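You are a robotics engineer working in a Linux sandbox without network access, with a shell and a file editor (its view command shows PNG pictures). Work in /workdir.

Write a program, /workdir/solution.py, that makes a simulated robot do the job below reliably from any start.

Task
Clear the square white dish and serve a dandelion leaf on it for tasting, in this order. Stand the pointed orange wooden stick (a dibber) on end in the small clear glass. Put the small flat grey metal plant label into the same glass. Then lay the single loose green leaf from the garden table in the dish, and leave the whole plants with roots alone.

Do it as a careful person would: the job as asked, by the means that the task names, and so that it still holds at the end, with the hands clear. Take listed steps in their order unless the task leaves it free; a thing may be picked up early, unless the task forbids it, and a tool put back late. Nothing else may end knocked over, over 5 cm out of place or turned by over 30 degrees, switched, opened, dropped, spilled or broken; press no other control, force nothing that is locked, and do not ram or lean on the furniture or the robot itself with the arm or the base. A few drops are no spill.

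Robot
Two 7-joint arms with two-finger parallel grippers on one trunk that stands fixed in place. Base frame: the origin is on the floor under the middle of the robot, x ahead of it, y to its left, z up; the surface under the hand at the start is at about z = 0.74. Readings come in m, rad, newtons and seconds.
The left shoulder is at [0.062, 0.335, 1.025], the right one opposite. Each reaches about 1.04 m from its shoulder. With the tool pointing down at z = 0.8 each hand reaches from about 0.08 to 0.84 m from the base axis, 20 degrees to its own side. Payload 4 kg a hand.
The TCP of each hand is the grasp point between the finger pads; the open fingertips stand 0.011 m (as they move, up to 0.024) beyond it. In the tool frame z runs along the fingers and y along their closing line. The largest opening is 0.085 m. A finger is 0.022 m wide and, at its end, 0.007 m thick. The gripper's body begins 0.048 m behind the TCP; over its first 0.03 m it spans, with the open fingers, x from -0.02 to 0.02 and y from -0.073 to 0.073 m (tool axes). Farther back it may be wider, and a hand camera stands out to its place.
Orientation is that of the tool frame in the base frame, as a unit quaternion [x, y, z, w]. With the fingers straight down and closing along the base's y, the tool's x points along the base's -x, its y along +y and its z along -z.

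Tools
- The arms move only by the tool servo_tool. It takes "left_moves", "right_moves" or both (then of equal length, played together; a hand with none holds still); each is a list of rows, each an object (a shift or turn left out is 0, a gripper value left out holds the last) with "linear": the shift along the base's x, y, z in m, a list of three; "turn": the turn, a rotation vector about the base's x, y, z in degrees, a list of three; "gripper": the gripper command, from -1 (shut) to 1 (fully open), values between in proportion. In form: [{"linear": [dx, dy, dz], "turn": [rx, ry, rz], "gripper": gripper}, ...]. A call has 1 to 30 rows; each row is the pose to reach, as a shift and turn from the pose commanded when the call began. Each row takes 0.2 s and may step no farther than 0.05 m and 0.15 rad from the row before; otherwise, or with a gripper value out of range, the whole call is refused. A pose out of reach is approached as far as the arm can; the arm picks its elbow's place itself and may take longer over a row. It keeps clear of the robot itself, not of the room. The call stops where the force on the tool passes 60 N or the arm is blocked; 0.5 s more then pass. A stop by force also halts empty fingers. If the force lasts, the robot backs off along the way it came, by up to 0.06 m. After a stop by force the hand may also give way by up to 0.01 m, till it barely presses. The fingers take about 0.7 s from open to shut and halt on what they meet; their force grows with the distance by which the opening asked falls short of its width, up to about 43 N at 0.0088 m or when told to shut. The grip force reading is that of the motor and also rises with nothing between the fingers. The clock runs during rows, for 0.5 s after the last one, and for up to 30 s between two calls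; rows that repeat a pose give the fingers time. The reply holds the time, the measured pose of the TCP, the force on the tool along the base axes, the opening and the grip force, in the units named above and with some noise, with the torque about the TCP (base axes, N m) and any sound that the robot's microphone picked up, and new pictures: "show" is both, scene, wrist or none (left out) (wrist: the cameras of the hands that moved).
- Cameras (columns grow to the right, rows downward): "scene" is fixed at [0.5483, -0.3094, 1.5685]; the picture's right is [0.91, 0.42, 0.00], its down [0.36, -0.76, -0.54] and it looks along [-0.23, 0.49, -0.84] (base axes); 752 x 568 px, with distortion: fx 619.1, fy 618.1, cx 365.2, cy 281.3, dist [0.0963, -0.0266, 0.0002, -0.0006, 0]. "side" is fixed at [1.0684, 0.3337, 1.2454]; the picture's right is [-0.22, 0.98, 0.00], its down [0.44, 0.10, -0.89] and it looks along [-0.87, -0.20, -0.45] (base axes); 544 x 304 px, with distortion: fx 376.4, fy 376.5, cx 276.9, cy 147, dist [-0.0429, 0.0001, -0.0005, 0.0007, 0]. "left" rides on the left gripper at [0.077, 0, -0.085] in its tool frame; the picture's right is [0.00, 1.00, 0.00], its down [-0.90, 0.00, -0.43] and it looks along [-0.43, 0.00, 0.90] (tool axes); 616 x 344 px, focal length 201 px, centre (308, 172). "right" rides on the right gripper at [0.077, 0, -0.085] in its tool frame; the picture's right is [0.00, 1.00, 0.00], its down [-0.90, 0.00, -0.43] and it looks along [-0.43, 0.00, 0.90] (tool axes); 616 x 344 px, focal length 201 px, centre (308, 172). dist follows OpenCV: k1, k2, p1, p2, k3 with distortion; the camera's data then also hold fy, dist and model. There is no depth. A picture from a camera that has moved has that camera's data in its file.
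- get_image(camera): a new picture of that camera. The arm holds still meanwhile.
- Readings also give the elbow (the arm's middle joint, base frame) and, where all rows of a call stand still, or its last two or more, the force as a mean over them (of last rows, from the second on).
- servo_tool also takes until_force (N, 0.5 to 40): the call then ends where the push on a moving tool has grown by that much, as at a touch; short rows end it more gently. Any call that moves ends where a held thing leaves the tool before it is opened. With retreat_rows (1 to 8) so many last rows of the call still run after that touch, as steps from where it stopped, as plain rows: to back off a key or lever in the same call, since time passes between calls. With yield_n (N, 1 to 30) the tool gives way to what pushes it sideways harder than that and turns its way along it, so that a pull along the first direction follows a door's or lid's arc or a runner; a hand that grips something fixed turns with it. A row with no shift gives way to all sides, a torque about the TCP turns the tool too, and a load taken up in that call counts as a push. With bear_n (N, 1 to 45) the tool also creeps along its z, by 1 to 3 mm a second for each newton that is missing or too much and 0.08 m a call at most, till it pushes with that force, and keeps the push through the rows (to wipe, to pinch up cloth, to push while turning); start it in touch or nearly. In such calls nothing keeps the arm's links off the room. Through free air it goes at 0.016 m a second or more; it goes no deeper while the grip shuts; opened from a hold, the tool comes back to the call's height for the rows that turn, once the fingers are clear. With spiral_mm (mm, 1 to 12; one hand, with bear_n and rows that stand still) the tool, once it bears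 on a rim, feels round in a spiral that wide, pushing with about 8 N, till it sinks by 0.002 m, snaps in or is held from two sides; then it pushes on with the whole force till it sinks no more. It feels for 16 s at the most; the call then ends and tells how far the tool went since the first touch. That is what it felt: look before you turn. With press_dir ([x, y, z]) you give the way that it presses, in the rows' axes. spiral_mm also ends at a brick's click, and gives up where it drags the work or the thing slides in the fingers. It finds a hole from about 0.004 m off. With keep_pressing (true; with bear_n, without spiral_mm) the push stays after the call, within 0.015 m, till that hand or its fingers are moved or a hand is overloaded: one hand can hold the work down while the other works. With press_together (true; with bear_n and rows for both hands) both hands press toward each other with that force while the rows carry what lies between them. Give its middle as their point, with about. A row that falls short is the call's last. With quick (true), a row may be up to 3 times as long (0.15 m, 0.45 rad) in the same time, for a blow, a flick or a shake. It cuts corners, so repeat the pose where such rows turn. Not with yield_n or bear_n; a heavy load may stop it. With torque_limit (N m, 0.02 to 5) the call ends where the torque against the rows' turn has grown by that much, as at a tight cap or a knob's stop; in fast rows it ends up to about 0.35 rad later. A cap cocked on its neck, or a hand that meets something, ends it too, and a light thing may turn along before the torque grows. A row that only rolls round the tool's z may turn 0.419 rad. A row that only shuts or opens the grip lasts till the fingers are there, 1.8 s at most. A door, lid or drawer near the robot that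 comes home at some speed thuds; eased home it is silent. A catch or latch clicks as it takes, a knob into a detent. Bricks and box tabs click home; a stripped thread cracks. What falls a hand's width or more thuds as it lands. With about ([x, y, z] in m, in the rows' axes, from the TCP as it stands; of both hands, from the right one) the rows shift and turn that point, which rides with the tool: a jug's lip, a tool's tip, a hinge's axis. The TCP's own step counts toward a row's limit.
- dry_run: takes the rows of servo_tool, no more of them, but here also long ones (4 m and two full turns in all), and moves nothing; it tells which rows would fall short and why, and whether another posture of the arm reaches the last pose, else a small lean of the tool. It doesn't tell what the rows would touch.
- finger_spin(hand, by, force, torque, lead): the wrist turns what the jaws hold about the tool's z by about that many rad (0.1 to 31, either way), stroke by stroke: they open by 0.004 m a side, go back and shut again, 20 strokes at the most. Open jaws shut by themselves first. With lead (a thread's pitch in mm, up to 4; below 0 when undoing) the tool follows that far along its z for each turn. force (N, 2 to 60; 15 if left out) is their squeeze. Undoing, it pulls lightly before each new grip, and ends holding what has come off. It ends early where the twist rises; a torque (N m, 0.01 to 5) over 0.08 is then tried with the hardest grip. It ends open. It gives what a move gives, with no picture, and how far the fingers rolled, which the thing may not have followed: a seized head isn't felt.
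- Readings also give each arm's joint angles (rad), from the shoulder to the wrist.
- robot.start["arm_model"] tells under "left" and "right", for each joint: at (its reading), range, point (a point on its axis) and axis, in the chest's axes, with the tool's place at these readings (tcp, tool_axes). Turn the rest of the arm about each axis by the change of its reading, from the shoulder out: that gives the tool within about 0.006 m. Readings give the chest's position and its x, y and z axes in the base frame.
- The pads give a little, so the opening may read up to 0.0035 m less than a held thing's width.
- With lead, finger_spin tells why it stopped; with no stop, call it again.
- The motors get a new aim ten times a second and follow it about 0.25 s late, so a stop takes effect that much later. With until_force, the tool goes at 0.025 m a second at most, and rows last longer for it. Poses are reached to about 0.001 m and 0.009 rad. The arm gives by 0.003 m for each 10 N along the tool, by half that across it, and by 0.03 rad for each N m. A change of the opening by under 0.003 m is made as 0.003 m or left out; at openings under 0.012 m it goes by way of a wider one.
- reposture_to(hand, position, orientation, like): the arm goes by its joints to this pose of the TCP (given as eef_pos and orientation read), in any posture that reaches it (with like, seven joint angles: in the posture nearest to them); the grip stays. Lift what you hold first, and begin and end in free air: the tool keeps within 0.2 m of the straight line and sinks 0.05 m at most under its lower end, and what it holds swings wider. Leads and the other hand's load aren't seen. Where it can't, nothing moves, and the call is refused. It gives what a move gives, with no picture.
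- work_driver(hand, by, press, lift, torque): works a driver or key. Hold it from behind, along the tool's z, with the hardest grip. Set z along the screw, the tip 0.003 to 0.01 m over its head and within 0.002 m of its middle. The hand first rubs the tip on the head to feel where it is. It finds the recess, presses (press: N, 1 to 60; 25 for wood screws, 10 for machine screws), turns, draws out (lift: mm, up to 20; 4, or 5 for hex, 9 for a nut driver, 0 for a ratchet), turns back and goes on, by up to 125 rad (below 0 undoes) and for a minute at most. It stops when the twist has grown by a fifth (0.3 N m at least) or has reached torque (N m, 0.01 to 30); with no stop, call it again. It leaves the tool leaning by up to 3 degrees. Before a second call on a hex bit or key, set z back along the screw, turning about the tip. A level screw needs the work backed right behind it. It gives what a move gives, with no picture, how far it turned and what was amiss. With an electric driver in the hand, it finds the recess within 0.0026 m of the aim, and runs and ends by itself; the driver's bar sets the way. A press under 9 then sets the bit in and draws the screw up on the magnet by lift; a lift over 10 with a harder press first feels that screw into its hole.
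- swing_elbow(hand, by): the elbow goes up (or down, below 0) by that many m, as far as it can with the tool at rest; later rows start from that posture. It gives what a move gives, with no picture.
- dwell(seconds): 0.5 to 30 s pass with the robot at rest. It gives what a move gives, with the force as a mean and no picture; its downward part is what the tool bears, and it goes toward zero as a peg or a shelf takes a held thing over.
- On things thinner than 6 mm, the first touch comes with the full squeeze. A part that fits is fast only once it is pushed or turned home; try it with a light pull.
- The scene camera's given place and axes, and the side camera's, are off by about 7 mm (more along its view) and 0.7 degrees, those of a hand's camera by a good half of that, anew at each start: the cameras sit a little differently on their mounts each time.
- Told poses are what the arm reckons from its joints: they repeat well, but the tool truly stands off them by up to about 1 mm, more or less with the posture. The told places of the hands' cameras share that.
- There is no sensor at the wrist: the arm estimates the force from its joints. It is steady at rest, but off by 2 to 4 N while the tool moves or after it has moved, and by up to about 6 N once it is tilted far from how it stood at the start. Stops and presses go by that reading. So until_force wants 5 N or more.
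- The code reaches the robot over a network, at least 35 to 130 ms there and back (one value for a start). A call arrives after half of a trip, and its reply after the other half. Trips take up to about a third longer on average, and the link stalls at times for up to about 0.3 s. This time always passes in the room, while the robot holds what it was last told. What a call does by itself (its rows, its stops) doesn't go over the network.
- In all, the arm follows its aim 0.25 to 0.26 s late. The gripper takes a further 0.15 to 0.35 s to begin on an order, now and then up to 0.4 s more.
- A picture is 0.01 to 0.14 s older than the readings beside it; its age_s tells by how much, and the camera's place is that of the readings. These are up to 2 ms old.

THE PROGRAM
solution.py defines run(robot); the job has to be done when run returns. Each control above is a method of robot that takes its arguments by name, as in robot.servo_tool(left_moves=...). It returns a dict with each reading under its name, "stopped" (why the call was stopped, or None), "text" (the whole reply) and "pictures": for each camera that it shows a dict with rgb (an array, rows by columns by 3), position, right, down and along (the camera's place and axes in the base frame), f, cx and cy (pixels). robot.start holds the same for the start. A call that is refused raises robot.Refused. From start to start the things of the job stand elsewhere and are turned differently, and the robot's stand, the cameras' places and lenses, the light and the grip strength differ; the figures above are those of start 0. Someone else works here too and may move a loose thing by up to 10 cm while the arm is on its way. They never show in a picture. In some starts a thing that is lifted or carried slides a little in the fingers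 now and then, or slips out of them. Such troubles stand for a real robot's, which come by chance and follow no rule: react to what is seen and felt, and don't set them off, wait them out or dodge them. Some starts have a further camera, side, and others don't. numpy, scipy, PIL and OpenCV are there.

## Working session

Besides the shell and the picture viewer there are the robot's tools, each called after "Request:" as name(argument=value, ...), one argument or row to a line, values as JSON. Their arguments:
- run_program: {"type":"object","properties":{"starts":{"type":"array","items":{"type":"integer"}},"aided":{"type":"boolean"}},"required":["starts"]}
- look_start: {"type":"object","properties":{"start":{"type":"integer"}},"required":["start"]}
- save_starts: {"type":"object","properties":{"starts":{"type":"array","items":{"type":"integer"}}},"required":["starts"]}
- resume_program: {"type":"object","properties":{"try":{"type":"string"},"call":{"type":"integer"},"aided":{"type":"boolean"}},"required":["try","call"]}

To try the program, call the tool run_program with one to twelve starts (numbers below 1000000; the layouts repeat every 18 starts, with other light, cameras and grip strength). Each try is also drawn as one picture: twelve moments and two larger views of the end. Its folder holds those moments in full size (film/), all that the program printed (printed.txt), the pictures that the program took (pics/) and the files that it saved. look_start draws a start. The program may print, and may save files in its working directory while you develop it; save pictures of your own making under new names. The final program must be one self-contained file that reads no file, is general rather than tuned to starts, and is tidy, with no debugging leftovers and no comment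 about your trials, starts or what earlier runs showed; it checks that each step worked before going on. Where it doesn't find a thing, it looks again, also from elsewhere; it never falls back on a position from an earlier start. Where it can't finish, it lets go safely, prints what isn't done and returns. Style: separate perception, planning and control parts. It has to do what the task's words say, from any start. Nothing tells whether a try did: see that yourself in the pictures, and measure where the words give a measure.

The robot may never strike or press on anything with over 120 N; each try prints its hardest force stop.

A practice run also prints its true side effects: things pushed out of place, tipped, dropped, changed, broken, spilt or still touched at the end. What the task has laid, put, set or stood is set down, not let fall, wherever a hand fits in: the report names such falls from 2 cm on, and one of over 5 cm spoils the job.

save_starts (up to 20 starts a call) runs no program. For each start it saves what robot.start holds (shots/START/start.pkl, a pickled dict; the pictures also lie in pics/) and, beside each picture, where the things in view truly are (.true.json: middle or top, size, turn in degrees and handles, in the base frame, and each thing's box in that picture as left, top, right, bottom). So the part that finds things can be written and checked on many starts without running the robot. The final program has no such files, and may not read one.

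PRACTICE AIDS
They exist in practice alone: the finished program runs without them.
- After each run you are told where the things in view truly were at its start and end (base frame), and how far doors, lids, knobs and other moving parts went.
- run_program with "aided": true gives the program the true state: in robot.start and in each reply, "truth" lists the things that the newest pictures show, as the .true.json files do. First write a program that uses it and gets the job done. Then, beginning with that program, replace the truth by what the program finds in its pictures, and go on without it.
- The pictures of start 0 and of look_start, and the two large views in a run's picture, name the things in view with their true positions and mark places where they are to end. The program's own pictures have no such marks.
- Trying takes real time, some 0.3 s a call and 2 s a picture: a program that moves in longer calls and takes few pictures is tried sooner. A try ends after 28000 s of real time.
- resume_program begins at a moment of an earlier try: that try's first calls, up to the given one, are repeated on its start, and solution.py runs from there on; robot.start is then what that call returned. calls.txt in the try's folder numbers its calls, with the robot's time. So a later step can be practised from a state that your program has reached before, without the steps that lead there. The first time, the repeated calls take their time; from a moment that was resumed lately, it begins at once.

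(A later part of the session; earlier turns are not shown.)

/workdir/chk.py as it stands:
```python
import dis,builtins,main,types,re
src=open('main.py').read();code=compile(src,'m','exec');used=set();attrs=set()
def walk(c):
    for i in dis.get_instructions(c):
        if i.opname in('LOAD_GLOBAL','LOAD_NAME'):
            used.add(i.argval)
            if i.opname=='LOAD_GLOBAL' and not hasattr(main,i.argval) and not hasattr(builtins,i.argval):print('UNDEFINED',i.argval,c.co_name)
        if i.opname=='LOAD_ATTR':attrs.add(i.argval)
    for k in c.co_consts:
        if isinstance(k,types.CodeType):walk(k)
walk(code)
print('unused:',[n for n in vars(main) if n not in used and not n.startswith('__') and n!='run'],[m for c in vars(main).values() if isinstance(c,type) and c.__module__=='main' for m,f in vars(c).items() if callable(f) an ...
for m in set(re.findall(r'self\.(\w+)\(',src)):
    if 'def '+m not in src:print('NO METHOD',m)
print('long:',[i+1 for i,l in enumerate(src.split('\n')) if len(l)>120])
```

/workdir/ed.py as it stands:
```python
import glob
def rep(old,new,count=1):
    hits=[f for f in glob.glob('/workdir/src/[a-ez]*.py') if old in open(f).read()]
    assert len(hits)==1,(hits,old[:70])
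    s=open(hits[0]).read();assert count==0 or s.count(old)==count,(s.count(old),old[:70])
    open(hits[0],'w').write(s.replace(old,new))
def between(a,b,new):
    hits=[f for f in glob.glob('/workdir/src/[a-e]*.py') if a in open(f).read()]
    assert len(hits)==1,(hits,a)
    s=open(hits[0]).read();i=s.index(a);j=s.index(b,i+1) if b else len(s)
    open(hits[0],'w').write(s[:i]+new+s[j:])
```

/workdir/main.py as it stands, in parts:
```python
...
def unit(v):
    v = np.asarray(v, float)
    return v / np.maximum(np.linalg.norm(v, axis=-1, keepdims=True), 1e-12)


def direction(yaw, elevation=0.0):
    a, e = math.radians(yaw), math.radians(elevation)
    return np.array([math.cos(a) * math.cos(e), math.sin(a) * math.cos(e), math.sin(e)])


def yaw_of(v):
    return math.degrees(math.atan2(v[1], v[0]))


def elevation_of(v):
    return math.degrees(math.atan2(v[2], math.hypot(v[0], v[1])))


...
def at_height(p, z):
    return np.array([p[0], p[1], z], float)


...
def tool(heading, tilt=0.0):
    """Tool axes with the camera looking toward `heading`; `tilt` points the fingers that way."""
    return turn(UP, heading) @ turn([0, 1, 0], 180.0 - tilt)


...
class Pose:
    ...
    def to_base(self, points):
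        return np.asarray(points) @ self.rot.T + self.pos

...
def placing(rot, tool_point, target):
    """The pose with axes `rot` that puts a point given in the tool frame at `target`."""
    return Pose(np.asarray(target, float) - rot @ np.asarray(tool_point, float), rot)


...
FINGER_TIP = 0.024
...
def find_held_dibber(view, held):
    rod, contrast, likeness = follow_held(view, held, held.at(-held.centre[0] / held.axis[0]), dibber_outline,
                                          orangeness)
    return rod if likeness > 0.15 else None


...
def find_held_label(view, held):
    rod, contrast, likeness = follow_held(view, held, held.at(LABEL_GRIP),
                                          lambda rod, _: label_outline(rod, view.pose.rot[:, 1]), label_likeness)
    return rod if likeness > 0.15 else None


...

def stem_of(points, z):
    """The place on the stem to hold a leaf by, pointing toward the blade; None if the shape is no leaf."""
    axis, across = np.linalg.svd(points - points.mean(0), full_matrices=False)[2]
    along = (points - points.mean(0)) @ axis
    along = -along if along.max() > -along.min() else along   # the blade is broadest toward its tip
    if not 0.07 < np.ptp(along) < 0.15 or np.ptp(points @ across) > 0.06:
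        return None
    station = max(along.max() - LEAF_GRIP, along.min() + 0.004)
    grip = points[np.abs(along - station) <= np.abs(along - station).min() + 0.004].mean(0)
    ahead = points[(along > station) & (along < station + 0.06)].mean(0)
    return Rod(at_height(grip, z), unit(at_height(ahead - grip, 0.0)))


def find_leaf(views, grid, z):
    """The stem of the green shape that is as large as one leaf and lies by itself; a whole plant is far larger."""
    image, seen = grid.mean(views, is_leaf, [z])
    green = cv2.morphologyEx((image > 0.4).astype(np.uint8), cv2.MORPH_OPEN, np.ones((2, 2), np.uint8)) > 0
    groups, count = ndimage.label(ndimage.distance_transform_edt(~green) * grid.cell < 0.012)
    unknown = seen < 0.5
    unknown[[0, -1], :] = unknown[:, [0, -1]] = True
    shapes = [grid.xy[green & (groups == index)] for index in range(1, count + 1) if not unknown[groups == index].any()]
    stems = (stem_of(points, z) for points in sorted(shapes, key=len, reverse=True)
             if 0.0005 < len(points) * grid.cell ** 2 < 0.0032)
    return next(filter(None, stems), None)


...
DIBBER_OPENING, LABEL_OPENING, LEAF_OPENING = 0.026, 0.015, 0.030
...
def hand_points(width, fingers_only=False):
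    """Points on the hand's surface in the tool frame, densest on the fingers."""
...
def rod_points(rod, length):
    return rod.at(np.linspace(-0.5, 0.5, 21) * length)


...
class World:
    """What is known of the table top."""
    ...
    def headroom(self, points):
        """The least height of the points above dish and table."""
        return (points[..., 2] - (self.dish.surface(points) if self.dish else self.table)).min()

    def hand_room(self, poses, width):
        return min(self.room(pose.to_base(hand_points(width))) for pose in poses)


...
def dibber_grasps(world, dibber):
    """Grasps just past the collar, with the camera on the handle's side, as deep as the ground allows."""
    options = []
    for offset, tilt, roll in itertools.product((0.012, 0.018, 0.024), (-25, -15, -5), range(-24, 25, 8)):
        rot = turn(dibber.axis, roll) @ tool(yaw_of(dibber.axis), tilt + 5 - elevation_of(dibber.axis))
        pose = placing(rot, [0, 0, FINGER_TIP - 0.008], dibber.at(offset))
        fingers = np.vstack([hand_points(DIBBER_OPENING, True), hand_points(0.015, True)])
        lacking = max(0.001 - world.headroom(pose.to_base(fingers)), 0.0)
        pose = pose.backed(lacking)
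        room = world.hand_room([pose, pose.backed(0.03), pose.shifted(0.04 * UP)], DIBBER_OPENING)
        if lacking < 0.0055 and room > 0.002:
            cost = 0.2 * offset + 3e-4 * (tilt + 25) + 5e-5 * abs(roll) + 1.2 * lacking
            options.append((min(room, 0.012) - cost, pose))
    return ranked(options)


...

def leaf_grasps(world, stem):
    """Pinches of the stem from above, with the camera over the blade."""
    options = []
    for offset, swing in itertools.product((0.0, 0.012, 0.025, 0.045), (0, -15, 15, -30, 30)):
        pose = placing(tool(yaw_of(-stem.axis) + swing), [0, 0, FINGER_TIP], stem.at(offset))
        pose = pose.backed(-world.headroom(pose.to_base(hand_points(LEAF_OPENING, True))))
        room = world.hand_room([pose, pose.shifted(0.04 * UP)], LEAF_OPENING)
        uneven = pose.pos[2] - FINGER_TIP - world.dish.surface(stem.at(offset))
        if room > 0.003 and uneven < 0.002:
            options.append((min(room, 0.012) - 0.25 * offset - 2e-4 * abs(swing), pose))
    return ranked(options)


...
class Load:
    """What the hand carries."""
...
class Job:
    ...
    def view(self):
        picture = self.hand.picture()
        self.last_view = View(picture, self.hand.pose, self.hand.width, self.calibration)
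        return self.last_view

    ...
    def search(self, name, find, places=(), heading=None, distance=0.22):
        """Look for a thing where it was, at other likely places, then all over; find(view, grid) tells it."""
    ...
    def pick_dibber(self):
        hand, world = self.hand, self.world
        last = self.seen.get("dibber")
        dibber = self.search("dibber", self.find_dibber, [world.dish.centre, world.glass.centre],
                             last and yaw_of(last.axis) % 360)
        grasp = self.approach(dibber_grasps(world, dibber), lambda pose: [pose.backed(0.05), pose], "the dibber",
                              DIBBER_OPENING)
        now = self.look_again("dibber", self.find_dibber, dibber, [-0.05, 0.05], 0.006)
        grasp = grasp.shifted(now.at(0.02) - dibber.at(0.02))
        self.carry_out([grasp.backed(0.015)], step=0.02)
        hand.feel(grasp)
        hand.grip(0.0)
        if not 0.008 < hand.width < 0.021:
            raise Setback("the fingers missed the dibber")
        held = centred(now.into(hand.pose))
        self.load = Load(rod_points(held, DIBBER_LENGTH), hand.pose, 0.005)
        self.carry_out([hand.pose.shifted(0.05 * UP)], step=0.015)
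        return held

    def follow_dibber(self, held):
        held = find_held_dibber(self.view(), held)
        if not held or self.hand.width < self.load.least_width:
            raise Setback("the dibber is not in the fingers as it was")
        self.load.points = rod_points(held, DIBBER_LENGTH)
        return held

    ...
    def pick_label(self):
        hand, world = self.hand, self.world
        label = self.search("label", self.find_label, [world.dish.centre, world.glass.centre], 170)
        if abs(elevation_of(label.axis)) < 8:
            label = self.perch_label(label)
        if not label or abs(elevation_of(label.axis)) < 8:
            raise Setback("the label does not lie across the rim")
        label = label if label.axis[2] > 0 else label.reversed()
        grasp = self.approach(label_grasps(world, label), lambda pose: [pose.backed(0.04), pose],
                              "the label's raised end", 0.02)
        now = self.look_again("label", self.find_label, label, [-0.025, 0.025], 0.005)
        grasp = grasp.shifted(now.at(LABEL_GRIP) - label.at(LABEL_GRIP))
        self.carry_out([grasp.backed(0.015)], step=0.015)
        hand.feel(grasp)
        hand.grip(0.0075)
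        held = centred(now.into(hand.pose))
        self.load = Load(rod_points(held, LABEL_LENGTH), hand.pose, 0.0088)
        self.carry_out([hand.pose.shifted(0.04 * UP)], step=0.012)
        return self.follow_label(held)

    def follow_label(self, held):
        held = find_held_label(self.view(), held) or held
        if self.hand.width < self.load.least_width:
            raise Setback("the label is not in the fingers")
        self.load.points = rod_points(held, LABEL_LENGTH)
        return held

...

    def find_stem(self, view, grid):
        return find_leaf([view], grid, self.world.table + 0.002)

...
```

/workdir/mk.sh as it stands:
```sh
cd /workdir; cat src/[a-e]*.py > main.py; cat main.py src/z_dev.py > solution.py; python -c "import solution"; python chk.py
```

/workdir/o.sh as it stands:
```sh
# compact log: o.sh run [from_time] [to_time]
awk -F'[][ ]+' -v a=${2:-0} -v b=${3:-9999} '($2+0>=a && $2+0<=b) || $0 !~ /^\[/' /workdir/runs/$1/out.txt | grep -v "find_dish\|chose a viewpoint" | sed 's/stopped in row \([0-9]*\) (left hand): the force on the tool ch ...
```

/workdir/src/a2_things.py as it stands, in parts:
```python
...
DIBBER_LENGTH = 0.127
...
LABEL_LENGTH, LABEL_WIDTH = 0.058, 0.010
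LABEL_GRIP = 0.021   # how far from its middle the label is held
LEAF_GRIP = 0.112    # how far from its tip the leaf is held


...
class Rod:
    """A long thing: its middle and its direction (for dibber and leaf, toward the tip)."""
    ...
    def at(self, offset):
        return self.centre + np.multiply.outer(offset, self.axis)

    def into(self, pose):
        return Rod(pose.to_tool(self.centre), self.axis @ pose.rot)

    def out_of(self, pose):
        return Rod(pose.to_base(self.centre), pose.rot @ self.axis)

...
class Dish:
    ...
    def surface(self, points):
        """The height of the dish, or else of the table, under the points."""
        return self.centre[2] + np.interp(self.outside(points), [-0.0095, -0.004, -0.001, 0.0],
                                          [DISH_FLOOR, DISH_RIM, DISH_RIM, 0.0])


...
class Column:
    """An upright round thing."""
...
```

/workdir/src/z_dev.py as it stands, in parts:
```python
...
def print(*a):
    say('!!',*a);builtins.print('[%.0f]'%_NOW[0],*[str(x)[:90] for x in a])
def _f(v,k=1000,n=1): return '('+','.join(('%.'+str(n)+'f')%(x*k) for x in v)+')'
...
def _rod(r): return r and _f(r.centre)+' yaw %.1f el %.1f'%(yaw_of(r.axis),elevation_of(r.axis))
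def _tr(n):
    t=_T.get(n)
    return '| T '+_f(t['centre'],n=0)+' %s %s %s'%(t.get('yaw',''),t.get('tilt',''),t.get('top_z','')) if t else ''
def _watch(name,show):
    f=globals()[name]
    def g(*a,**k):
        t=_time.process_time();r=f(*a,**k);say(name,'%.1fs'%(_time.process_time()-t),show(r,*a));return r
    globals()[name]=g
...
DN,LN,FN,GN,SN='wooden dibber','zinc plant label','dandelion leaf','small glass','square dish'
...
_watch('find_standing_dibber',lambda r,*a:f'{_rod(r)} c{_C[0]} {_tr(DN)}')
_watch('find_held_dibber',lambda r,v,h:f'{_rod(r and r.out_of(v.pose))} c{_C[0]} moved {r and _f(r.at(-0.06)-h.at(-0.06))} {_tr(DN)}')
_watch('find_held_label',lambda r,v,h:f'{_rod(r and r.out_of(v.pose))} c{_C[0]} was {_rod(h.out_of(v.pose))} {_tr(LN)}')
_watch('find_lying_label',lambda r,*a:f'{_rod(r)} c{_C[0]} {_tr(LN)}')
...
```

```bash
cd /workdir && cat > t7.py <<'E'
from dl import *
w=World(0.741,[Column(np.array([.504,.039,.741]),.036,.079)],Dish(np.array([.5267,.1425,.741]),71.6))
d=Rod(np.array([.4803,.1137,.7607]),direction(161.7,6))
for offset in (-0.006,0,0.006,0.012,0.018,0.024,0.03,0.033,0.036,0.04):
    o=[]
    for tilt in (-25,-15,-5,5):
        rot = tool(yaw_of(d.axis), tilt + 5 - elevation_of(d.axis))
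        pose = placing(rot, [0, 0, FINGER_TIP - 0.008], d.at(offset))
        fingers = np.vstack([hand_points(DIBBER_OPENING, True), hand_points(0.015, True)])
        o.append('%5.1f/%4.1f'%(1000*(0.001 - w.headroom(pose.to_base(fingers))),1000*w.hand_room([pose],0.026)))
    print(offset,*o)
E
python t7.py
```

```text
-0.006   9.9/ 7.5   8.6/ 2.4   7.0/-4.8   6.7/-11.5
0   9.3/12.6   8.0/ 7.2   6.4/ 0.9   6.0/-7.3
0.006   8.7/17.9   7.4/12.2   5.8/ 6.6   5.4/-1.7
0.012   8.1/23.2   6.8/17.4   5.2/12.0   4.8/ 2.3
0.018   7.4/28.3   6.1/22.8   4.1/17.3   4.2/ 8.2
0.024   4.9/33.2   3.1/28.3   3.0/22.6   3.5/14.2
0.03   0.4/38.3   1.2/33.8   1.4/28.1   2.9/20.1
0.033  -1.9/40.9  -0.3/36.6   1.1/30.9   2.6/22.8
0.036  -2.2/43.5  -1.8/39.4   0.3/33.7   2.3/25.4
0.04  -4.5/47.0  -9.5/43.2 -13.8/37.4 -14.1/28.9
```

```bash
cd /workdir && python - <<'E'
from ed import *
rep("itertools.product((0.012, 0.018, 0.024), (-25, -15, -5), range(-24, 25, 8))","itertools.product((0.006, 0.015, 0.024, 0.033, 0.038), (-25, -15, -5), range(-24, 25, 8))")
rep("cost = 0.2 * offset + 3e-4 * (tilt + 25)","cost = 0.1 * offset + 3e-4 * (tilt + 25)")
rep("Grasps just past the collar,","Grasps of the shaft,")
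# leaf rod: centre in the middle of the leaf
rep("    return Rod(at_height(grip, z), unit(at_height(ahead - grip, 0.0)))","    axis = unit(at_height(ahead - grip, 0.0))\n    return Rod(at_height(grip, z) + LEAF_GRIP * axis, axis)")
rep("along.max() - LEAF_GRIP,","along.max() - LEAF_LENGTH / 2 - LEAF_GRIP,")
rep("LEAF_GRIP = 0.112    # how far from its tip the leaf is held\n","LEAF_LENGTH = 0.137\nLEAF_GRIP = 0.044    # how far from its middle, toward the stem's end, the leaf is held\n")
rep("def stem_of(points, z):\n    \"\"\"The place on the stem to hold a leaf by, pointing toward the blade; None if the shape is no leaf.\"\"\"","def leaf_shape(points, z):\n    \"\"\"The leaf that the points show, straightened out along its stem; None if the shape is no leaf.\"\"\"")
rep("stems = (stem_of(points, z) for points in sorted(shapes, key=len, reverse=True)\n             if","leaves = (leaf_shape(points, z) for points in sorted(shapes, key=len, reverse=True)\n              if")
rep("next(filter(None, stems), None)","next(filter(None, leaves), None)")
rep('"""The stem of the green shape','"""The green shape')
rep("def leaf_grasps(world, stem):","def leaf_grasps(world, leaf):")
rep("""        pose = placing(tool(yaw_of(-stem.axis) + swing), [0, 0, FINGER_TIP], stem.at(offset))""","""        grip = leaf.at(offset - LEAF_GRIP)
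        pose = placing(tool(yaw_of(-leaf.axis) + swing), [0, 0, FINGER_TIP], grip)""")
rep("world.dish.surface(stem.at(offset))","world.dish.surface(grip)")
rep("find_stem","find_leaf",0)
rep('stem = self.search("leaf", self.find_leaf, [world.dish.centre], 150)','leaf = self.search("leaf", self.find_leaf, [world.dish.centre], 150, 0.25)')
rep("leaf_grasps(world, stem)","leaf_grasps(world, leaf)")
# data run: keep the priors, take a picture at the grasp
rep("        held = find_held_dibber(self.view(), held)\n","        held = find_held_dibber(self.view(), held) and held\n")
rep("        held = find_held_label(self.view(), held) or held\n","        find_held_label(self.view(), held)\n")
rep("        self.load = Load(rod_points(held, DIBBER_LENGTH), hand.pose, 0.005)\n","        self.load = Load(rod_points(held, DIBBER_LENGTH), hand.pose, 0.005)\n        self.follow_dibber(held)\n")
rep("        self.load = Load(rod_points(held, LABEL_LENGTH), hand.pose, 0.0088)\n","        self.load = Load(rod_points(held, LABEL_LENGTH), hand.pose, 0.0088)\n        self.follow_label(held)\n")
rep("""f'{_rod(r and r.out_of(v.pose))} c{_C[0]} moved {r and _f(r.at(-0.06)-h.at(-0.06))} {_tr(DN)}')""","""f'c{_C[0]} fit {r and _f(r.at(-0.06)-h.at(-0.06))} '+_dev(DN,v,h,-0.06))""")
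rep("""f'{_rod(r and r.out_of(v.pose))} c{_C[0]} was {_rod(h.out_of(v.pose))} {_tr(LN)}')""","""f'c{_C[0]} fit {r and _f(r.at(-0.029)-h.at(-0.029))} '+_dev(LN,v,h,-0.029))""")
rep("def _watch(name,show):","""def _dev(n,v,h,s):
    t=_T.get(n)
    if not t:return ''
    ax=h.out_of(v.pose).axis
    a=max((sg*direction(t['yaw'],e*t['tilt']) for sg in(1,-1) for e in(1,-1)),key=lambda a:a@ax)
    T=Rod(np.array(t['centre']),a).into(v.pose);e=T.at(s)-h.at(s)
    return 'true end %s mid %s ang %.0f'%(_f(e),_f(T.centre-h.centre),math.degrees(math.acos(min(1,a@ax))))+(' SLID' if np.linalg.norm(e)>0.005 else '')
def _watch(name,show):""")
E
sh mk.sh
```

```text
unused: [] []
long: [1384]
```

Request:
run_program(
  starts=[37,38,40,41,43,45,47,50],
  aided=true,
)

```text
start 37: the program ran to its end; ended at 170 s after 107 calls; force stops 0; side effects: none; picture: runs/023_start37/film.png
truly, at the start (base frame, m): wooden dibber middle [0.53, 0.162, 0.76], turned 161.0 degrees; small glass top [0.39, 0.251, 0.749], turned -46.0 degrees; zinc plant label middle [0.565, 0.171, 0.747], turned -22.0 degrees; dandelion leaf middle [0.52, -0.121, 0.741], its own corners [[0.468, -0.068, 0.741], [0.531, -0.165, 0.743], [0.564, -0.154, 0.743], [0.473, -0.064, 0.741]], 100% lying open; dish top [0.578, 0.191, 0.746], turned 71.0 degrees; wooden salad bowl middle [0.765, 0.51, 0.795], turned 90.0 degrees; small glass middle [0.39, 0.251, 0.769], turned -46.0 degrees; twine spool middle [0.556, 0.086, 0.778], turned 90.0 degrees; square dish middle [0.577, 0.191, 0.749], turned 71.0 degrees; twine end middle [0.602, 0.082, 0.752]; short twine middle [0.641, 0.027, 0.741]
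truly, at the end (base frame, m): wooden dibber middle [0.372, 0.256, 0.803], turned 165.0 degrees; small glass top [0.39, 0.251, 0.749], turned -46.0 degrees; zinc plant label middle [0.502, 0.2, 0.751], turned 153.0 degrees; dandelion leaf middle [0.583, 0.201, 0.751], its own corners [[0.571, 0.261, 0.763], [0.584, 0.157, 0.747], [0.619, 0.162, 0.751], [0.572, 0.262, 0.756]], 100% lying open; dish top [0.577, 0.191, 0.746], turned 72.0 degrees; square dish middle [0.577, 0.191, 0.749], turned 72.0 degrees; twine spool middle [0.556, 0.086, 0.778], turned 90.0 degrees; twine end middle [0.602, 0.082, 0.752]; small glass middle [0.39, 0.251, 0.769], turned -46.0 degrees; twine coil middle [0.642, 0.114, 0.742]; cigarette stub middle [0.711, 0.096, 0.76], turned 98.0 degrees; cigarette stub middle [0.722, 0.119, 0.753], turned -178.0 degrees; cigarette stub middle [0.717, 0.108, 0.753], turned 174.0 degrees; cigarette stub middle [0.725, 0.098, 0.76], turned 78.0 degrees; ashtray middle [0.72, 0.102, 0.753], turned 90.0 degrees; cigarette stub middle [0.724, 0.097, 0.753], turned -174.0 degrees
[124] a move was cut short: stopped in row 4 (left hand): the held thing left the tool; the comm
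[170] The job is done.

start 38: the program ran to its end; ended at 265 s after 164 calls; force stops 0; side effects: none; picture: runs/023_start38/film.png
truly, at the start (base frame, m): wooden dibber middle [0.48, 0.112, 0.76], turned 161.0 degrees; small glass top [0.461, 0.417, 0.749], turned 66.0 degrees; zinc plant label middle [0.515, 0.121, 0.747], turned -22.0 degrees; dandelion leaf middle [0.47, -0.171, 0.741], its own corners [[0.418, -0.118, 0.741], [0.481, -0.215, 0.743], [0.514, -0.204, 0.743], [0.423, -0.114, 0.741]], 100% lying open; dish top [0.528, 0.141, 0.746], turned 71.0 degrees; twine spool middle [0.506, 0.036, 0.778], turned 90.0 degrees; small glass middle [0.461, 0.417, 0.769], turned 66.0 degrees; twine end middle [0.552, 0.032, 0.752]; square dish middle [0.527, 0.141, 0.749], turned 71.0 degrees; short twine middle [0.591, -0.023, 0.741]; twine coil middle [0.592, 0.064, 0.742]; wooden salad bowl middle [0.715, 0.46, 0.795], turned 90.0 degrees; cigarette stub middle [0.661, 0.046, 0.76], turned 98.0 degrees; cigarette stub middle [0.668, 0.036, 0.753], turned 170.0 degrees; cigarette stub middle [0.675, 0.048, 0.76], turned 78.0 degrees; cigarette stub middle [0.667, 0.058, 0.753], turned 174.0 degrees
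truly, at the end (base frame, m): wooden dibber middle [0.45, 0.435, 0.812], turned 131.0 degrees; small glass top [0.461, 0.418, 0.749], turned 68.0 degrees; zinc plant label middle [0.465, 0.419, 0.771], turned -86.0 degrees; dandelion leaf middle [0.523, 0.145, 0.75], its own corners [[0.48, 0.202, 0.757], [0.525, 0.102, 0.747], [0.56, 0.105, 0.751], [0.477, 0.197, 0.759]], 100% lying open; dish top [0.528, 0.141, 0.746], turned 71.0 degrees; square dish middle [0.528, 0.142, 0.749], turned 71.0 degrees; twine spool middle [0.506, 0.036, 0.778], turned 90.0 degrees; twine end middle [0.552, 0.032, 0.752]; twine coil middle [0.592, 0.064, 0.742]; cigarette stub middle [0.661, 0.046, 0.76], turned 98.0 degrees; cigarette stub middle [0.672, 0.069, 0.753], turned -178.0 degrees; cigarette stub middle [0.667, 0.058, 0.753], turned 174.0 degrees; cigarette stub middle [0.675, 0.048, 0.76], turned 78.0 degrees; ashtray middle [0.67, 0.052, 0.753], turned 90.0 degrees; cigarette stub middle [0.674, 0.047, 0.753], turned -174.0 degrees; cigarette stub middle [0.668, 0.036, 0.753], turned 170.0 degrees
[62] a move was cut short: stopped in row 5 (left hand): the held thing left the tool; the comm
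[82] the dibber is no longer where it was
[105] the dibber is no longer where it was
[264] The job is done.

start 40: the program ran to its end; ended at 246 s after 154 calls; force stops 0; side effects: none; picture: runs/023_start40/film.png
truly, at the start (base frame, m): wooden dibber middle [0.48, 0.163, 0.76], turned 161.0 degrees; small glass top [0.313, 0.055, 0.749], turned 9.0 degrees; zinc plant label middle [0.514, 0.171, 0.747], turned -22.0 degrees; dandelion leaf middle [0.47, -0.121, 0.741], its own corners [[0.418, -0.068, 0.741], [0.481, -0.165, 0.743], [0.514, -0.154, 0.743], [0.423, -0.064, 0.741]], 100% lying open; dish top [0.527, 0.191, 0.746], turned 71.0 degrees; square dish middle [0.527, 0.191, 0.749], turned 71.0 degrees; twine spool middle [0.506, 0.086, 0.778], turned 90.0 degrees; twine end middle [0.552, 0.082, 0.752]; twine coil middle [0.592, 0.114, 0.742]; cigarette stub middle [0.661, 0.096, 0.76], turned 98.0 degrees; cigarette stub middle [0.672, 0.119, 0.753], turned -178.0 degrees; cigarette stub middle [0.667, 0.108, 0.753], turned 174.0 degrees; cigarette stub middle [0.675, 0.098, 0.76], turned 78.0 degrees; ashtray middle [0.67, 0.102, 0.753], turned 90.0 degrees; small glass middle [0.313, 0.055, 0.769], turned 9.0 degrees; cigarette stub middle [0.674, 0.097, 0.753], turned -174.0 degrees
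truly, at the end (base frame, m): wooden dibber middle [0.441, 0.178, 0.758], turned 163.0 degrees; small glass top [0.313, 0.055, 0.749], turned 9.0 degrees; zinc plant label middle [0.514, 0.171, 0.747], turned -22.0 degrees; dandelion leaf middle [0.47, -0.121, 0.741], its own corners [[0.418, -0.068, 0.741], [0.481, -0.165, 0.743], [0.514, -0.154, 0.743], [0.423, -0.064, 0.741]], 100% lying open; dish top [0.527, 0.191, 0.746], turned 71.0 degrees; small glass middle [0.313, 0.055, 0.769], turned 9.0 degrees; twine spool middle [0.506, 0.086, 0.778], turned 90.0 degrees; twine end middle [0.552, 0.082, 0.752]; square dish middle [0.527, 0.191, 0.749], turned 71.0 degrees; short twine middle [0.591, 0.027, 0.741]; twine coil middle [0.592, 0.114, 0.742]; cigarette stub middle [0.661, 0.096, 0.76], turned 98.0 degrees; cigarette stub middle [0.668, 0.086, 0.753], turned 170.0 degrees; cigarette stub middle [0.667, 0.108, 0.753], turned 174.0 degrees; cigarette stub middle [0.675, 0.098, 0.76], turned 78.0 degrees; ashtray middle [0.67, 0.102, 0.753], turned 90.0 degrees
[63] a move was cut short: stopped in row 4 (left hand): the held thing left the tool; the comm
[93] there is no clear way to the glass
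[127] there is no clear way to the glass
[161] there is no clear way to the glass
[194] there is no clear way to the glass
[228] there is no clear way to the glass
[246] Not done: stand the dibber in the glass; put the label into the glass; lay the leaf in the

start 41: the program ran to its end; ended at 312 s after 196 calls; force stops 0; side effects: none; picture: runs/023_start41/film.png
truly, at the start (base frame, m): wooden dibber middle [0.48, 0.163, 0.76], turned 161.0 degrees; small glass top [0.514, 0.43, 0.749], turned 143.0 degrees; zinc plant label middle [0.514, 0.171, 0.747], turned -22.0 degrees; dandelion leaf middle [0.47, -0.121, 0.741], its own corners [[0.418, -0.068, 0.741], [0.481, -0.165, 0.743], [0.514, -0.154, 0.743], [0.423, -0.064, 0.741]], 100% lying open; dish top [0.527, 0.191, 0.746], turned 71.0 degrees; twine spool middle [0.506, 0.086, 0.778], turned 90.0 degrees; small glass middle [0.514, 0.43, 0.769], turned 143.0 degrees; twine end middle [0.552, 0.082, 0.752]; short twine middle [0.591, 0.027, 0.741]; square dish middle [0.527, 0.191, 0.749], turned 71.0 degrees; wooden salad bowl middle [0.715, 0.51, 0.795], turned 90.0 degrees; twine coil middle [0.592, 0.114, 0.742]
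truly, at the end (base frame, m): wooden dibber middle [0.514, 0.451, 0.812], turned 90.0 degrees; small glass top [0.514, 0.43, 0.749], turned 143.0 degrees; zinc plant label middle [0.514, 0.171, 0.747], turned -22.0 degrees; dandelion leaf middle [0.469, -0.115, 0.749], its own corners [[0.449, -0.048, 0.765], [0.459, -0.157, 0.749], [0.493, -0.163, 0.741], [0.447, -0.052, 0.77]], 100% lying open; dish top [0.527, 0.191, 0.746], turned 71.0 degrees; square dish middle [0.527, 0.191, 0.749], turned 71.0 degrees; twine spool middle [0.506, 0.086, 0.778], turned 90.0 degrees; twine end middle [0.552, 0.082, 0.752]; twine coil middle [0.592, 0.114, 0.742]; small glass middle [0.514, 0.43, 0.769], turned 143.0 degrees; cigarette stub middle [0.661, 0.096, 0.76], turned 98.0 degrees; cigarette stub middle [0.672, 0.119, 0.753], turned -178.0 degrees; cigarette stub middle [0.667, 0.108, 0.753], turned 174.0 degrees; cigarette stub middle [0.675, 0.098, 0.76], turned 78.0 degrees; ashtray middle [0.67, 0.102, 0.753], turned 90.0 degrees; cigarette stub middle [0.674, 0.097, 0.753], turned -174.0 degrees
[64] a move was cut short: stopped in row 5 (left hand): the held thing left the tool; the comm
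[123] there is no clear way to the label
[155] there is no clear way to the dish
[184] there is no clear way to the dish
[214] there is no clear way to the dish
[239] there is no clear way to the dish
[269] there is no clear way to the dish
[299] there is no clear way to the dish
[312] Not done: lay the leaf in the dish

start 43: the program ran to its end; ended at 185 s after 109 calls; force stops 0; side effects: none; picture: runs/023_start43/film.png
truly, at the start (base frame, m): wooden dibber middle [0.43, 0.162, 0.76], turned 161.0 degrees; small glass top [0.3, 0.101, 0.749], turned 30.0 degrees; zinc plant label middle [0.465, 0.171, 0.747], turned -22.0 degrees; dandelion leaf middle [0.42, -0.121, 0.741], its own corners [[0.368, -0.068, 0.741], [0.431, -0.165, 0.743], [0.464, -0.154, 0.743], [0.373, -0.064, 0.741]], 100% lying open; dish top [0.478, 0.191, 0.746], turned 71.0 degrees; wooden salad bowl middle [0.665, 0.51, 0.795], turned 90.0 degrees; twine spool middle [0.456, 0.086, 0.778], turned 90.0 degrees; square dish middle [0.477, 0.191, 0.749], turned 71.0 degrees; short twine middle [0.541, 0.027, 0.741]; twine end middle [0.502, 0.082, 0.752]; chopping board middle [0.664, -0.161, 0.744], turned -48.0 degrees; small glass middle [0.3, 0.101, 0.769], turned 30.0 degrees; dandelion flower middle [0.738, 0.298, 0.748], turned 124.0 degrees; cigarette stub middle [0.611, 0.096, 0.76], turned 98.0 degrees; twine coil middle [0.542, 0.114, 0.742]; cigarette stub middle [0.618, 0.086, 0.753], turned 170.0 degrees
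truly, at the end (base frame, m): wooden dibber middle [0.281, 0.095, 0.811], turned -167.0 degrees; small glass top [0.3, 0.101, 0.749], turned 30.0 degrees; zinc plant label middle [0.465, 0.171, 0.747], turned -26.0 degrees; dandelion leaf middle [0.47, 0.19, 0.75], its own corners [[0.435, 0.252, 0.757], [0.469, 0.146, 0.754], [0.504, 0.147, 0.748], [0.435, 0.249, 0.763]], 100% lying open; dish top [0.478, 0.191, 0.746], turned 71.0 degrees; square dish middle [0.478, 0.191, 0.749], turned 71.0 degrees; twine spool middle [0.456, 0.086, 0.778], turned 90.0 degrees; twine end middle [0.502, 0.082, 0.752]; twine coil middle [0.542, 0.114, 0.742]; small glass middle [0.3, 0.101, 0.769], turned 30.0 degrees; cigarette stub middle [0.611, 0.096, 0.76], turned 98.0 degrees; cigarette stub middle [0.622, 0.119, 0.753], turned -178.0 degrees; cigarette stub middle [0.617, 0.108, 0.753], turned 174.0 degrees; cigarette stub middle [0.625, 0.098, 0.76], turned 78.0 degrees; ashtray middle [0.62, 0.102, 0.753], turned 90.0 degrees; cigarette stub middle [0.624, 0.097, 0.753], turned -174.0 degrees
[138] the fingers do not catch the label's edges
[185] The job is done.

start 45: the program ran to its end; ended at 198 s after 121 calls; force stops 0; side effects: none; picture: runs/023_start45/film.png
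truly, at the start (base frame, m): wooden dibber middle [0.48, 0.113, 0.76], turned 161.0 degrees; small glass top [0.312, 0.121, 0.749], turned -59.0 degrees; zinc plant label middle [0.514, 0.121, 0.747], turned -22.0 degrees; dandelion leaf middle [0.47, -0.171, 0.741], its own corners [[0.418, -0.118, 0.741], [0.481, -0.215, 0.743], [0.514, -0.204, 0.743], [0.423, -0.114, 0.741]], 100% lying open; dish top [0.527, 0.141, 0.746], turned 71.0 degrees; square dish middle [0.527, 0.141, 0.749], turned 71.0 degrees; twine spool middle [0.506, 0.036, 0.778], turned 90.0 degrees; small glass middle [0.312, 0.121, 0.769], turned -59.0 degrees; twine end middle [0.552, 0.032, 0.752]; twine coil middle [0.592, 0.064, 0.742]; wooden salad bowl middle [0.715, 0.46, 0.795], turned 90.0 degrees; short twine middle [0.591, -0.023, 0.741]; cigarette stub middle [0.672, 0.069, 0.753], turned -178.0 degrees; cigarette stub middle [0.661, 0.046, 0.76], turned 98.0 degrees; cigarette stub middle [0.667, 0.058, 0.753], turned 174.0 degrees; cigarette stub middle [0.675, 0.048, 0.76], turned 78.0 degrees
truly, at the end (base frame, m): wooden dibber middle [0.294, 0.125, 0.803], turned 167.0 degrees; small glass top [0.312, 0.121, 0.749], turned -59.0 degrees; zinc plant label middle [0.317, 0.12, 0.787], turned -14.0 degrees; dandelion leaf middle [0.523, 0.145, 0.75], its own corners [[0.489, 0.207, 0.754], [0.518, 0.102, 0.747], [0.553, 0.099, 0.752], [0.488, 0.204, 0.76]], 100% lying open; dish top [0.528, 0.142, 0.746], turned 71.0 degrees; square dish middle [0.528, 0.142, 0.749], turned 71.0 degrees; twine spool middle [0.506, 0.036, 0.778], turned 90.0 degrees; twine end middle [0.552, 0.032, 0.752]; twine coil middle [0.592, 0.064, 0.742]; cigarette stub middle [0.661, 0.046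, 0.76], turned 98.0 degrees; small glass middle [0.312, 0.121, 0.769], turned -59.0 degrees; cigarette stub middle [0.672, 0.069, 0.753], turned -178.0 degrees; cigarette stub middle [0.667, 0.058, 0.753], turned 174.0 degrees; cigarette stub middle [0.675, 0.048, 0.76], turned 78.0 degrees; ashtray middle [0.67, 0.052, 0.753], turned 90.0 degrees; cigarette stub middle [0.674, 0.047, 0.753], turned -174.0 degrees
[198] The job is done.

start 47: the program ran to its end; ended at 193 s after 116 calls; force stops 0; side effects: none; picture: runs/023_start47/film.png
truly, at the start (base frame, m): wooden dibber middle [0.48, 0.113, 0.76], turned 161.0 degrees; small glass top [0.34, 0.04, 0.749], turned -42.0 degrees; zinc plant label middle [0.514, 0.121, 0.747], turned -22.0 degrees; dandelion leaf middle [0.47, -0.171, 0.741], its own corners [[0.418, -0.118, 0.741], [0.481, -0.215, 0.743], [0.514, -0.204, 0.743], [0.423, -0.114, 0.741]], 100% lying open; dish top [0.527, 0.141, 0.746], turned 71.0 degrees; twine spool middle [0.506, 0.036, 0.778], turned 90.0 degrees; square dish middle [0.527, 0.141, 0.749], turned 71.0 degrees; small glass middle [0.34, 0.04, 0.769], turned -42.0 degrees; twine end middle [0.552, 0.032, 0.752]; short twine middle [0.591, -0.023, 0.741]; twine coil middle [0.592, 0.064, 0.742]; cigarette stub middle [0.661, 0.046, 0.76], turned 98.0 degrees; cigarette stub middle [0.668, 0.036, 0.753], turned 170.0 degrees
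truly, at the end (base frame, m): wooden dibber middle [0.32, 0.039, 0.811], turned -177.0 degrees; small glass top [0.34, 0.04, 0.749], turned -42.0 degrees; zinc plant label middle [0.343, 0.033, 0.772], turned 23.0 degrees; dandelion leaf middle [0.519, 0.14, 0.752], its own corners [[0.487, 0.203, 0.751], [0.514, 0.097, 0.761], [0.549, 0.093, 0.756], [0.49, 0.203, 0.757]], 100% lying open; dish top [0.527, 0.141, 0.746], turned 72.0 degrees; square dish middle [0.527, 0.142, 0.749], turned 72.0 degrees; twine spool middle [0.506, 0.036, 0.778], turned 90.0 degrees; twine end middle [0.552, 0.032, 0.752]; twine coil middle [0.592, 0.064, 0.742]; cigarette stub middle [0.661, 0.046, 0.76], turned 98.0 degrees; cigarette stub middle [0.672, 0.069, 0.753], turned -178.0 degrees; cigarette stub middle [0.667, 0.058, 0.753], turned 174.0 degrees; cigarette stub middle [0.675, 0.048, 0.76], turned 78.0 degrees; small glass middle [0.34, 0.04, 0.769], turned -42.0 degrees; ashtray middle [0.67, 0.052, 0.753], turned 90.0 degrees; cigarette stub middle [0.674, 0.047, 0.753], turned -174.0 degrees
[193] The job is done.

start 50: the program ran to its end; ended at 186 s after 114 calls; force stops 0; side effects: none; picture: runs/023_start50/film.png
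truly, at the start (base frame, m): wooden dibber middle [0.48, 0.163, 0.76], turned 161.0 degrees; small glass top [0.661, 0.196, 0.749], turned -76.0 degrees; zinc plant label middle [0.514, 0.171, 0.747], turned -22.0 degrees; dandelion leaf middle [0.47, -0.121, 0.741], its own corners [[0.418, -0.068, 0.741], [0.481, -0.165, 0.743], [0.514, -0.154, 0.743], [0.423, -0.064, 0.741]], 100% lying open; dish top [0.527, 0.191, 0.746], turned 71.0 degrees; wooden salad bowl middle [0.715, 0.51, 0.795], turned 90.0 degrees; twine spool middle [0.506, 0.086, 0.778], turned 90.0 degrees; twine end middle [0.552, 0.082, 0.752]; short twine middle [0.591, 0.027, 0.741]; square dish middle [0.527, 0.191, 0.749], turned 71.0 degrees; small glass middle [0.661, 0.196, 0.769], turned -76.0 degrees; twine coil middle [0.592, 0.114, 0.742]; cigarette stub middle [0.661, 0.096, 0.76], turned 98.0 degrees; dandelion flower middle [0.788, 0.298, 0.748], turned 124.0 degrees; cigarette stub middle [0.668, 0.086, 0.753], turned 170.0 degrees; cigarette stub middle [0.675, 0.098, 0.76], turned 78.0 degrees
truly, at the end (base frame, m): wooden dibber middle [0.672, 0.213, 0.811], turned 60.0 degrees; small glass top [0.661, 0.196, 0.749], turned -76.0 degrees; zinc plant label middle [0.471, 0.174, 0.753], turned 130.0 degrees; dandelion leaf middle [0.533, 0.2, 0.75], its own corners [[0.492, 0.257, 0.746], [0.57, 0.176, 0.747], [0.549, 0.148, 0.747], [0.498, 0.26, 0.746]], 100% lying open; dish top [0.528, 0.191, 0.746], turned 71.0 degrees; square dish middle [0.528, 0.191, 0.749], turned 71.0 degrees; twine spool middle [0.506, 0.086, 0.778], turned 90.0 degrees; small glass middle [0.661, 0.196, 0.769], turned -76.0 degrees; twine end middle [0.552, 0.082, 0.752]; twine coil middle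 [0.592, 0.114, 0.742]; cigarette stub middle [0.661, 0.096, 0.76], turned 98.0 degrees; cigarette stub middle [0.672, 0.119, 0.753], turned -178.0 degrees; cigarette stub middle [0.667, 0.108, 0.753], turned 174.0 degrees; cigarette stub middle [0.675, 0.098, 0.76], turned 78.0 degrees; ashtray middle [0.67, 0.102, 0.753], turned 90.0 degrees; cigarette stub middle [0.674, 0.097, 0.753], turned -174.0 degrees
[139] a move was cut short: stopped in row 5 (left hand): the held thing left the tool; the comm
[186] The job is done.
```

```bash
cd /workdir; for s in 37 38 40 41 43 45 47 50; do echo "== $s"; sh o.sh 023_start$s | grep "find_held\|label_in_glass\|!!\|find_obst" | sed 's/find_held_//; s/(left hand): the held.*/LEFT/' | cut -c1-120 | head -24; done
```

```text
== 37
[ 28.4 c19] find_obstacles ['(558,87)', '(756,510)', '(801,66)', '(720,102)']
[ 60.7 c32] dibber c0.64 fit (-0.4,0.0,-12.8) true end (-1.9,1.7,-3.1) mid (-2.4,0.8,-2.2) ang 1
[ 67.0 c36] dibber c0.57 fit (0.1,0.0,-0.4) true end (-0.9,1.1,-1.7) mid (-1.3,0.8,-1.0) ang 1
[ 69.3 c38] dibber c0.6 fit (0.3,0.0,-2.1) true end (-0.7,1.2,-1.9) mid (-1.2,0.9,-1.2) ang 1
[ 71.6 c40] dibber c0.66 fit (2.5,0.0,-6.8) true end (-1.3,1.2,-0.6) mid (-1.5,1.0,-0.3) ang 0
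[118.8 c72] label c0.45 fit (0.6,0.0,0.7) true end (-0.4,1.7,-0.6) mid (-0.9,1.2,-0.1) ang 2
[121.2 c74] label c0.69 fit (-1.7,0.0,8.9) true end (-0.8,1.7,-1.0) mid (-1.3,1.2,-0.4) ang 2
[123.5 c76] !! a move was cut short: stopped in row 4 LEFT
[134.7 c84] label_in_glass 0.16 | T (502,200,751) 153.0 159 
[134.7 c84] label_in_glass 0.15 | T (502,200,751) 153.0 159 
[170.0 c107] !! The job is done.
== 38
[ 28.4 c19] find_obstacles ['(504,39)', '(708,456)', '(741,24)', '(669,51)']
[ 59.6 c32] dibber c0.45 fit (-0.4,0.0,3.2) true end (-1.6,1.9,3.4) mid (-2.1,0.5,4.3) ang 2
[ 61.5 c33] !! a move was cut short: stopped in row 5 LEFT
[ 82.5 c47] !! the dibber is no longer where it was
[105.0 c61] !! the dibber is no longer where it was
[134.8 c79] dibber c0.46 fit (-7.3,0.0,17.5) true end (-4.5,0.6,2.7) mid (-4.7,-0.6,3.0) ang 1 SLID
[142.5 c83] dibber c0.33 fit (-6.8,0.0,24.1) true end (-2.5,0.1,5.3) mid (-2.7,-0.1,5.5) ang 0 SLID
[149.8 c89] dibber c0.38 fit (5.8,0.0,-22.8) true end (-3.2,1.2,5.2) mid (-3.0,0.9,4.9) ang 0 SLID
[152.1 c91] dibber c0.33 fit (-6.7,0.0,24.0) true end (-2.6,1.0,4.8) mid (-2.6,0.6,4.9) ang 0 SLID
[154.7 c93] dibber c0.35 fit (3.3,0.0,7.0) true end (-3.1,0.7,5.5) mid (-3.1,0.4,5.6) ang 0 SLID
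[202.8 c125] label c0.53 fit (13.7,0.0,-38.2) true end (-0.3,3.9,6.0) mid (-0.7,1.8,6.6) ang 4 SLID
[205.3 c127] label c0.6 fit (1.3,0.0,-1.0) true end (-1.0,3.2,5.6) mid (-1.3,1.1,6.1) ang 4 SLID
[212.2 c130] label c0.52 fit (-1.1,0.0,3.6) true end (-0.1,4.3,6.9) mid (-0.2,2.4,7.2) ang 4 SLID
[214.6 c132] label c0.52 fit (-4.8,0.0,15.5) true end (0.3,4.2,6.4) mid (-0.0,2.3,6.9) ang 4 SLID
[228.6 c141] label_in_glass 0.53 | T (465,419,771) -86.0 80 
[228.6 c141] label_in_glass 0.37 | T (465,419,771) -86.0 80 
[264.5 c164] !! The job is done.
== 40
[ 28.7 c19] find_obstacles ['(504,90)', '(702,504)', '(792,18)', '(669,102)']
[ 59.7 c32] dibber c0.58 fit (0.9,0.0,-1.0) true end (1.1,0.3,-0.2) mid (0.5,0.1,0.7) ang 1
[ 62.8 c35] !! a move was cut short: stopped in row 4 LEFT
[ 90.9 c53] dibber c0.6 fit (0.1,0.0,-1.3) true end (-0.0,1.5,2.2) mid (-0.0,0.6,1.9) ang 1
[ 92.7 c54] !! there is no clear way to the glass
[124.8 c75] dibber c0.62 fit (0.3,0.0,-2.5) true end (0.0,1.2,2.2) mid (-0.0,0.6,1.9) ang 1
[126.7 c76] !! there is no clear way to the glass
[158.9 c97] dibber c0.62 fit (0.4,0.0,-2.1) true end (0.4,0.7,1.3) mid (0.4,0.3,0.9) ang 0
[160.8 c98] !! there is no clear way to the glass
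[192.5 c119] dibber c0.58 fit (0.2,0.0,-6.2) true end (-0.2,0.7,1.2) mid (-0.2,0.1,0.9) ang 1
[194.3 c120] !! there is no clear way to the glass
[226.5 c141] dibber c0.6 fit (0.3,0.0,-3.8) true end (0.0,0.8,1.2) mid (-0.0,-0.2,0.9) ang 1
[228.4 c142] !! there is no clear way to the glass
[245.8 c154] !! Not done: stand the dibber in the glass; put the label into the glass; lay the leaf in the dish
== 41
[ 29.1 c19] find_obstacles ['(507,87)', '(714,510)', '(810,0)', '(552,207)']
[ 62.3 c32] dibber c0.56 fit (0.3,0.0,2.4) true end (0.0,0.6,-0.9) mid (-0.5,0.2,0.0) ang 1
[ 63.8 c33] !! a move was cut short: stopped in row 5 LEFT
[ 91.3 c51] dibber c0.54 fit (1.1,0.0,-1.6) true end (-0.5,0.5,-1.4) mid (-1.7,-0.3,0.5) ang 2
[100.0 c56] dibber c0.55 fit (-0.0,0.0,3.2) true end (0.2,0.3,0.1) mid (-0.5,0.1,1.0) ang 1
[102.2 c58] dibber c0.57 fit (0.7,0.0,-14.5) true end (0.5,0.7,0.9) mid (-0.2,0.5,1.9) ang 1
[104.8 c60] dibber c0.61 fit (2.6,0.0,-5.6) true end (0.6,0.8,-0.0) mid (-0.4,0.4,1.4) ang 2
[123.4 c73] !! there is no clear way to the label
[134.3 c81] label_in_glass 0.37 | T (514,171,747) -22.0 1 
[134.3 c81] label_in_glass 0.34 | T (514,171,747) -22.0 1 
[154.7 c93] !! there is no clear way to the dish
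[184.5 c110] !! there is no clear way to the dish
[213.8 c130] !! there is no clear way to the dish
[239.3 c147] !! there is no clear way to the dish
[268.7 c167] !! there is no clear way to the dish
[299.1 c187] !! there is no clear way to the dish
[312.4 c196] !! Not done: lay the leaf in the dish
== 43
[ 28.5 c19] find_obstacles ['(456,87)', '(663,507)', '(705,54)', '(618,102)']
[ 63.1 c34] dibber c0.58 fit (-0.0,0.0,-12.2) true end (-0.7,2.3,-0.4) mid (-1.4,1.4,0.7) ang 2
[ 70.1 c38] dibber c0.6 fit (0.6,0.0,-0.1) true end (0.3,2.4,1.6) mid (-0.2,1.6,2.3) ang 1
[ 72.4 c40] dibber c0.58 fit (0.7,0.0,-0.5) true end (0.4,2.5,0.4) mid (-0.2,1.5,1.5) ang 2
[ 74.8 c42] dibber c0.59 fit (0.2,0.0,-0.4) true end (0.7,2.5,0.6) mid (0.1,1.5,1.6) ang 2
[138.5 c78] !! the fingers do not catch the label's edges
[149.6 c86] label_in_glass 0.21 | T (465,171,747) -26.0 1 
[149.6 c86] label_in_glass 0.15 | T (465,171,747) -26.0 1 
[185.2 c109] !! The job is done.
== 45
[ 29.5 c19] find_obstacles ['(507,36)', '(714,459)', '(765,0)', '(669,54)']
[ 61.4 c32] dibber c0.62 fit (4.3,0.0,-12.2) true end (-0.9,0.6,-1.8) mid (-1.5,-0.1,-0.9) ang 1
[ 68.0 c36] dibber c0.57 fit (0.6,0.0,-15.6) true end (0.6,0.1,2.9) mid (1.2,-0.1,2.1) ang 1
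[ 70.5 c38] dibber c0.58 fit (2.5,0.0,1.7) true end (1.7,0.7,2.4) mid (1.9,0.6,2.1) ang 0
[ 73.0 c40] dibber c0.55 fit (4.0,0.0,0.4) true end (1.8,-0.1,3.0) mid (2.3,-0.2,2.3) ang 1
[136.0 c82] label c0.4 fit (12.4,0.0,-35.6) true end (-1.0,0.6,-0.1) mid (-1.5,0.0,0.5) ang 2
[138.5 c84] label c0.79 fit (-0.4,0.0,1.2) true end (-0.8,1.2,0.2) mid (-1.4,0.7,0.8) ang 2
[143.7 c87] label c0.61 fit (-0.2,0.0,0.4) true end (-1.3,0.4,-0.0) mid (-1.7,0.2,0.4) ang 1
[146.1 c89] label c0.56 fit (-0.4,0.0,1.1) true end (-0.2,1.0,-0.5) mid (-0.9,0.6,0.2) ang 2
[160.4 c98] label_in_glass 0.75 | T (317,120,787) -14.0 54 
[160.4 c98] label_in_glass 0.71 | T (317,120,787) -14.0 54 
[197.6 c121] !! The job is done.
== 47
[ 29.7 c19] find_obstacles ['(507,36)', '(714,456)', '(750,9)', '(669,54)']
[ 62.6 c32] dibber c0.47 fit (0.5,0.0,-14.4) true end (0.0,-0.7,-0.5) mid (-0.5,0.1,0.4) ang 1
[ 69.6 c36] dibber c0.54 fit (0.2,0.0,-19.2) true end (0.3,-1.3,-0.3) mid (-0.7,0.0,1.3) ang 2
[ 72.1 c38] dibber c0.56 fit (0.3,0.0,-17.3) true end (-0.0,-0.8,1.5) mid (-0.4,0.3,2.2) ang 1
[ 74.9 c40] dibber c0.56 fit (1.6,0.0,-9.5) true end (0.3,-1.3,1.0) mid (-0.2,-0.2,1.8) ang 1
[132.2 c77] label c0.4 fit (13.9,0.0,-33.3) true end (0.5,-1.1,0.9) mid (0.2,-0.2,1.3) ang 2
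[134.8 c79] label c0.65 fit (4.3,0.0,-8.6) true end (0.0,-1.9,1.7) mid (-0.2,-0.9,2.1) ang 2
[140.4 c82] label c0.51 fit (7.3,0.0,-6.6) true end (0.5,-1.2,1.8) mid (0.1,-0.3,2.3) ang 2
[142.9 c84] label c0.55 fit (12.4,0.0,-20.6) true end (0.1,-1.2,1.9) mid (-0.2,-0.5,2.2) ang 2
[157.2 c93] label_in_glass 0.55 | T (343,33,772) 23.0 73 
[157.2 c93] label_in_glass 0.52 | T (343,33,772) 23.0 73 
[193.1 c116] !! The job is done.
== 50
[ 28.7 c19] find_obstacles ['(507,87)', '(714,507)', '(750,63)', '(669,102)']
[ 61.5 c32] dibber c0.68 fit (3.2,0.0,-11.5) true end (-1.6,-1.0,-1.3) mid (-2.1,-0.3,-0.4) ang 1
[ 71.0 c37] dibber c0.5 fit (-0.8,0.0,-0.5) true end (-0.7,0.2,-1.3) mid (-1.3,0.4,-0.2) ang 1
[ 73.3 c39] dibber c0.53 fit (-0.5,0.0,-1.9) true end (-0.1,0.6,-1.3) mid (-0.6,0.8,-0.4) ang 1
[ 75.9 c41] dibber c0.54 fit (-0.5,0.0,-2.4) true end (-0.6,0.3,-0.9) mid (-1.1,0.5,-0.0) ang 1
[133.6 c79] label c0.54 fit (0.3,0.0,-0.0) true end (-1.1,-2.1,0.8) mid (-1.7,-1.5,1.3) ang 2
[136.1 c81] label c0.87 fit (0.0,0.0,0.4) true end (-0.4,-2.3,0.5) mid (-1.0,-1.7,1.0) ang 2
[138.9 c83] !! a move was cut short: stopped in row 5 LEFT
[150.9 c91] label_in_glass 0.35 | T (471,174,753) 130.0 165 
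[150.9 c91] label_in_glass 0.34 | T (471,174,753) 130.0 165 
[186.0 c114] !! The job is done.
```

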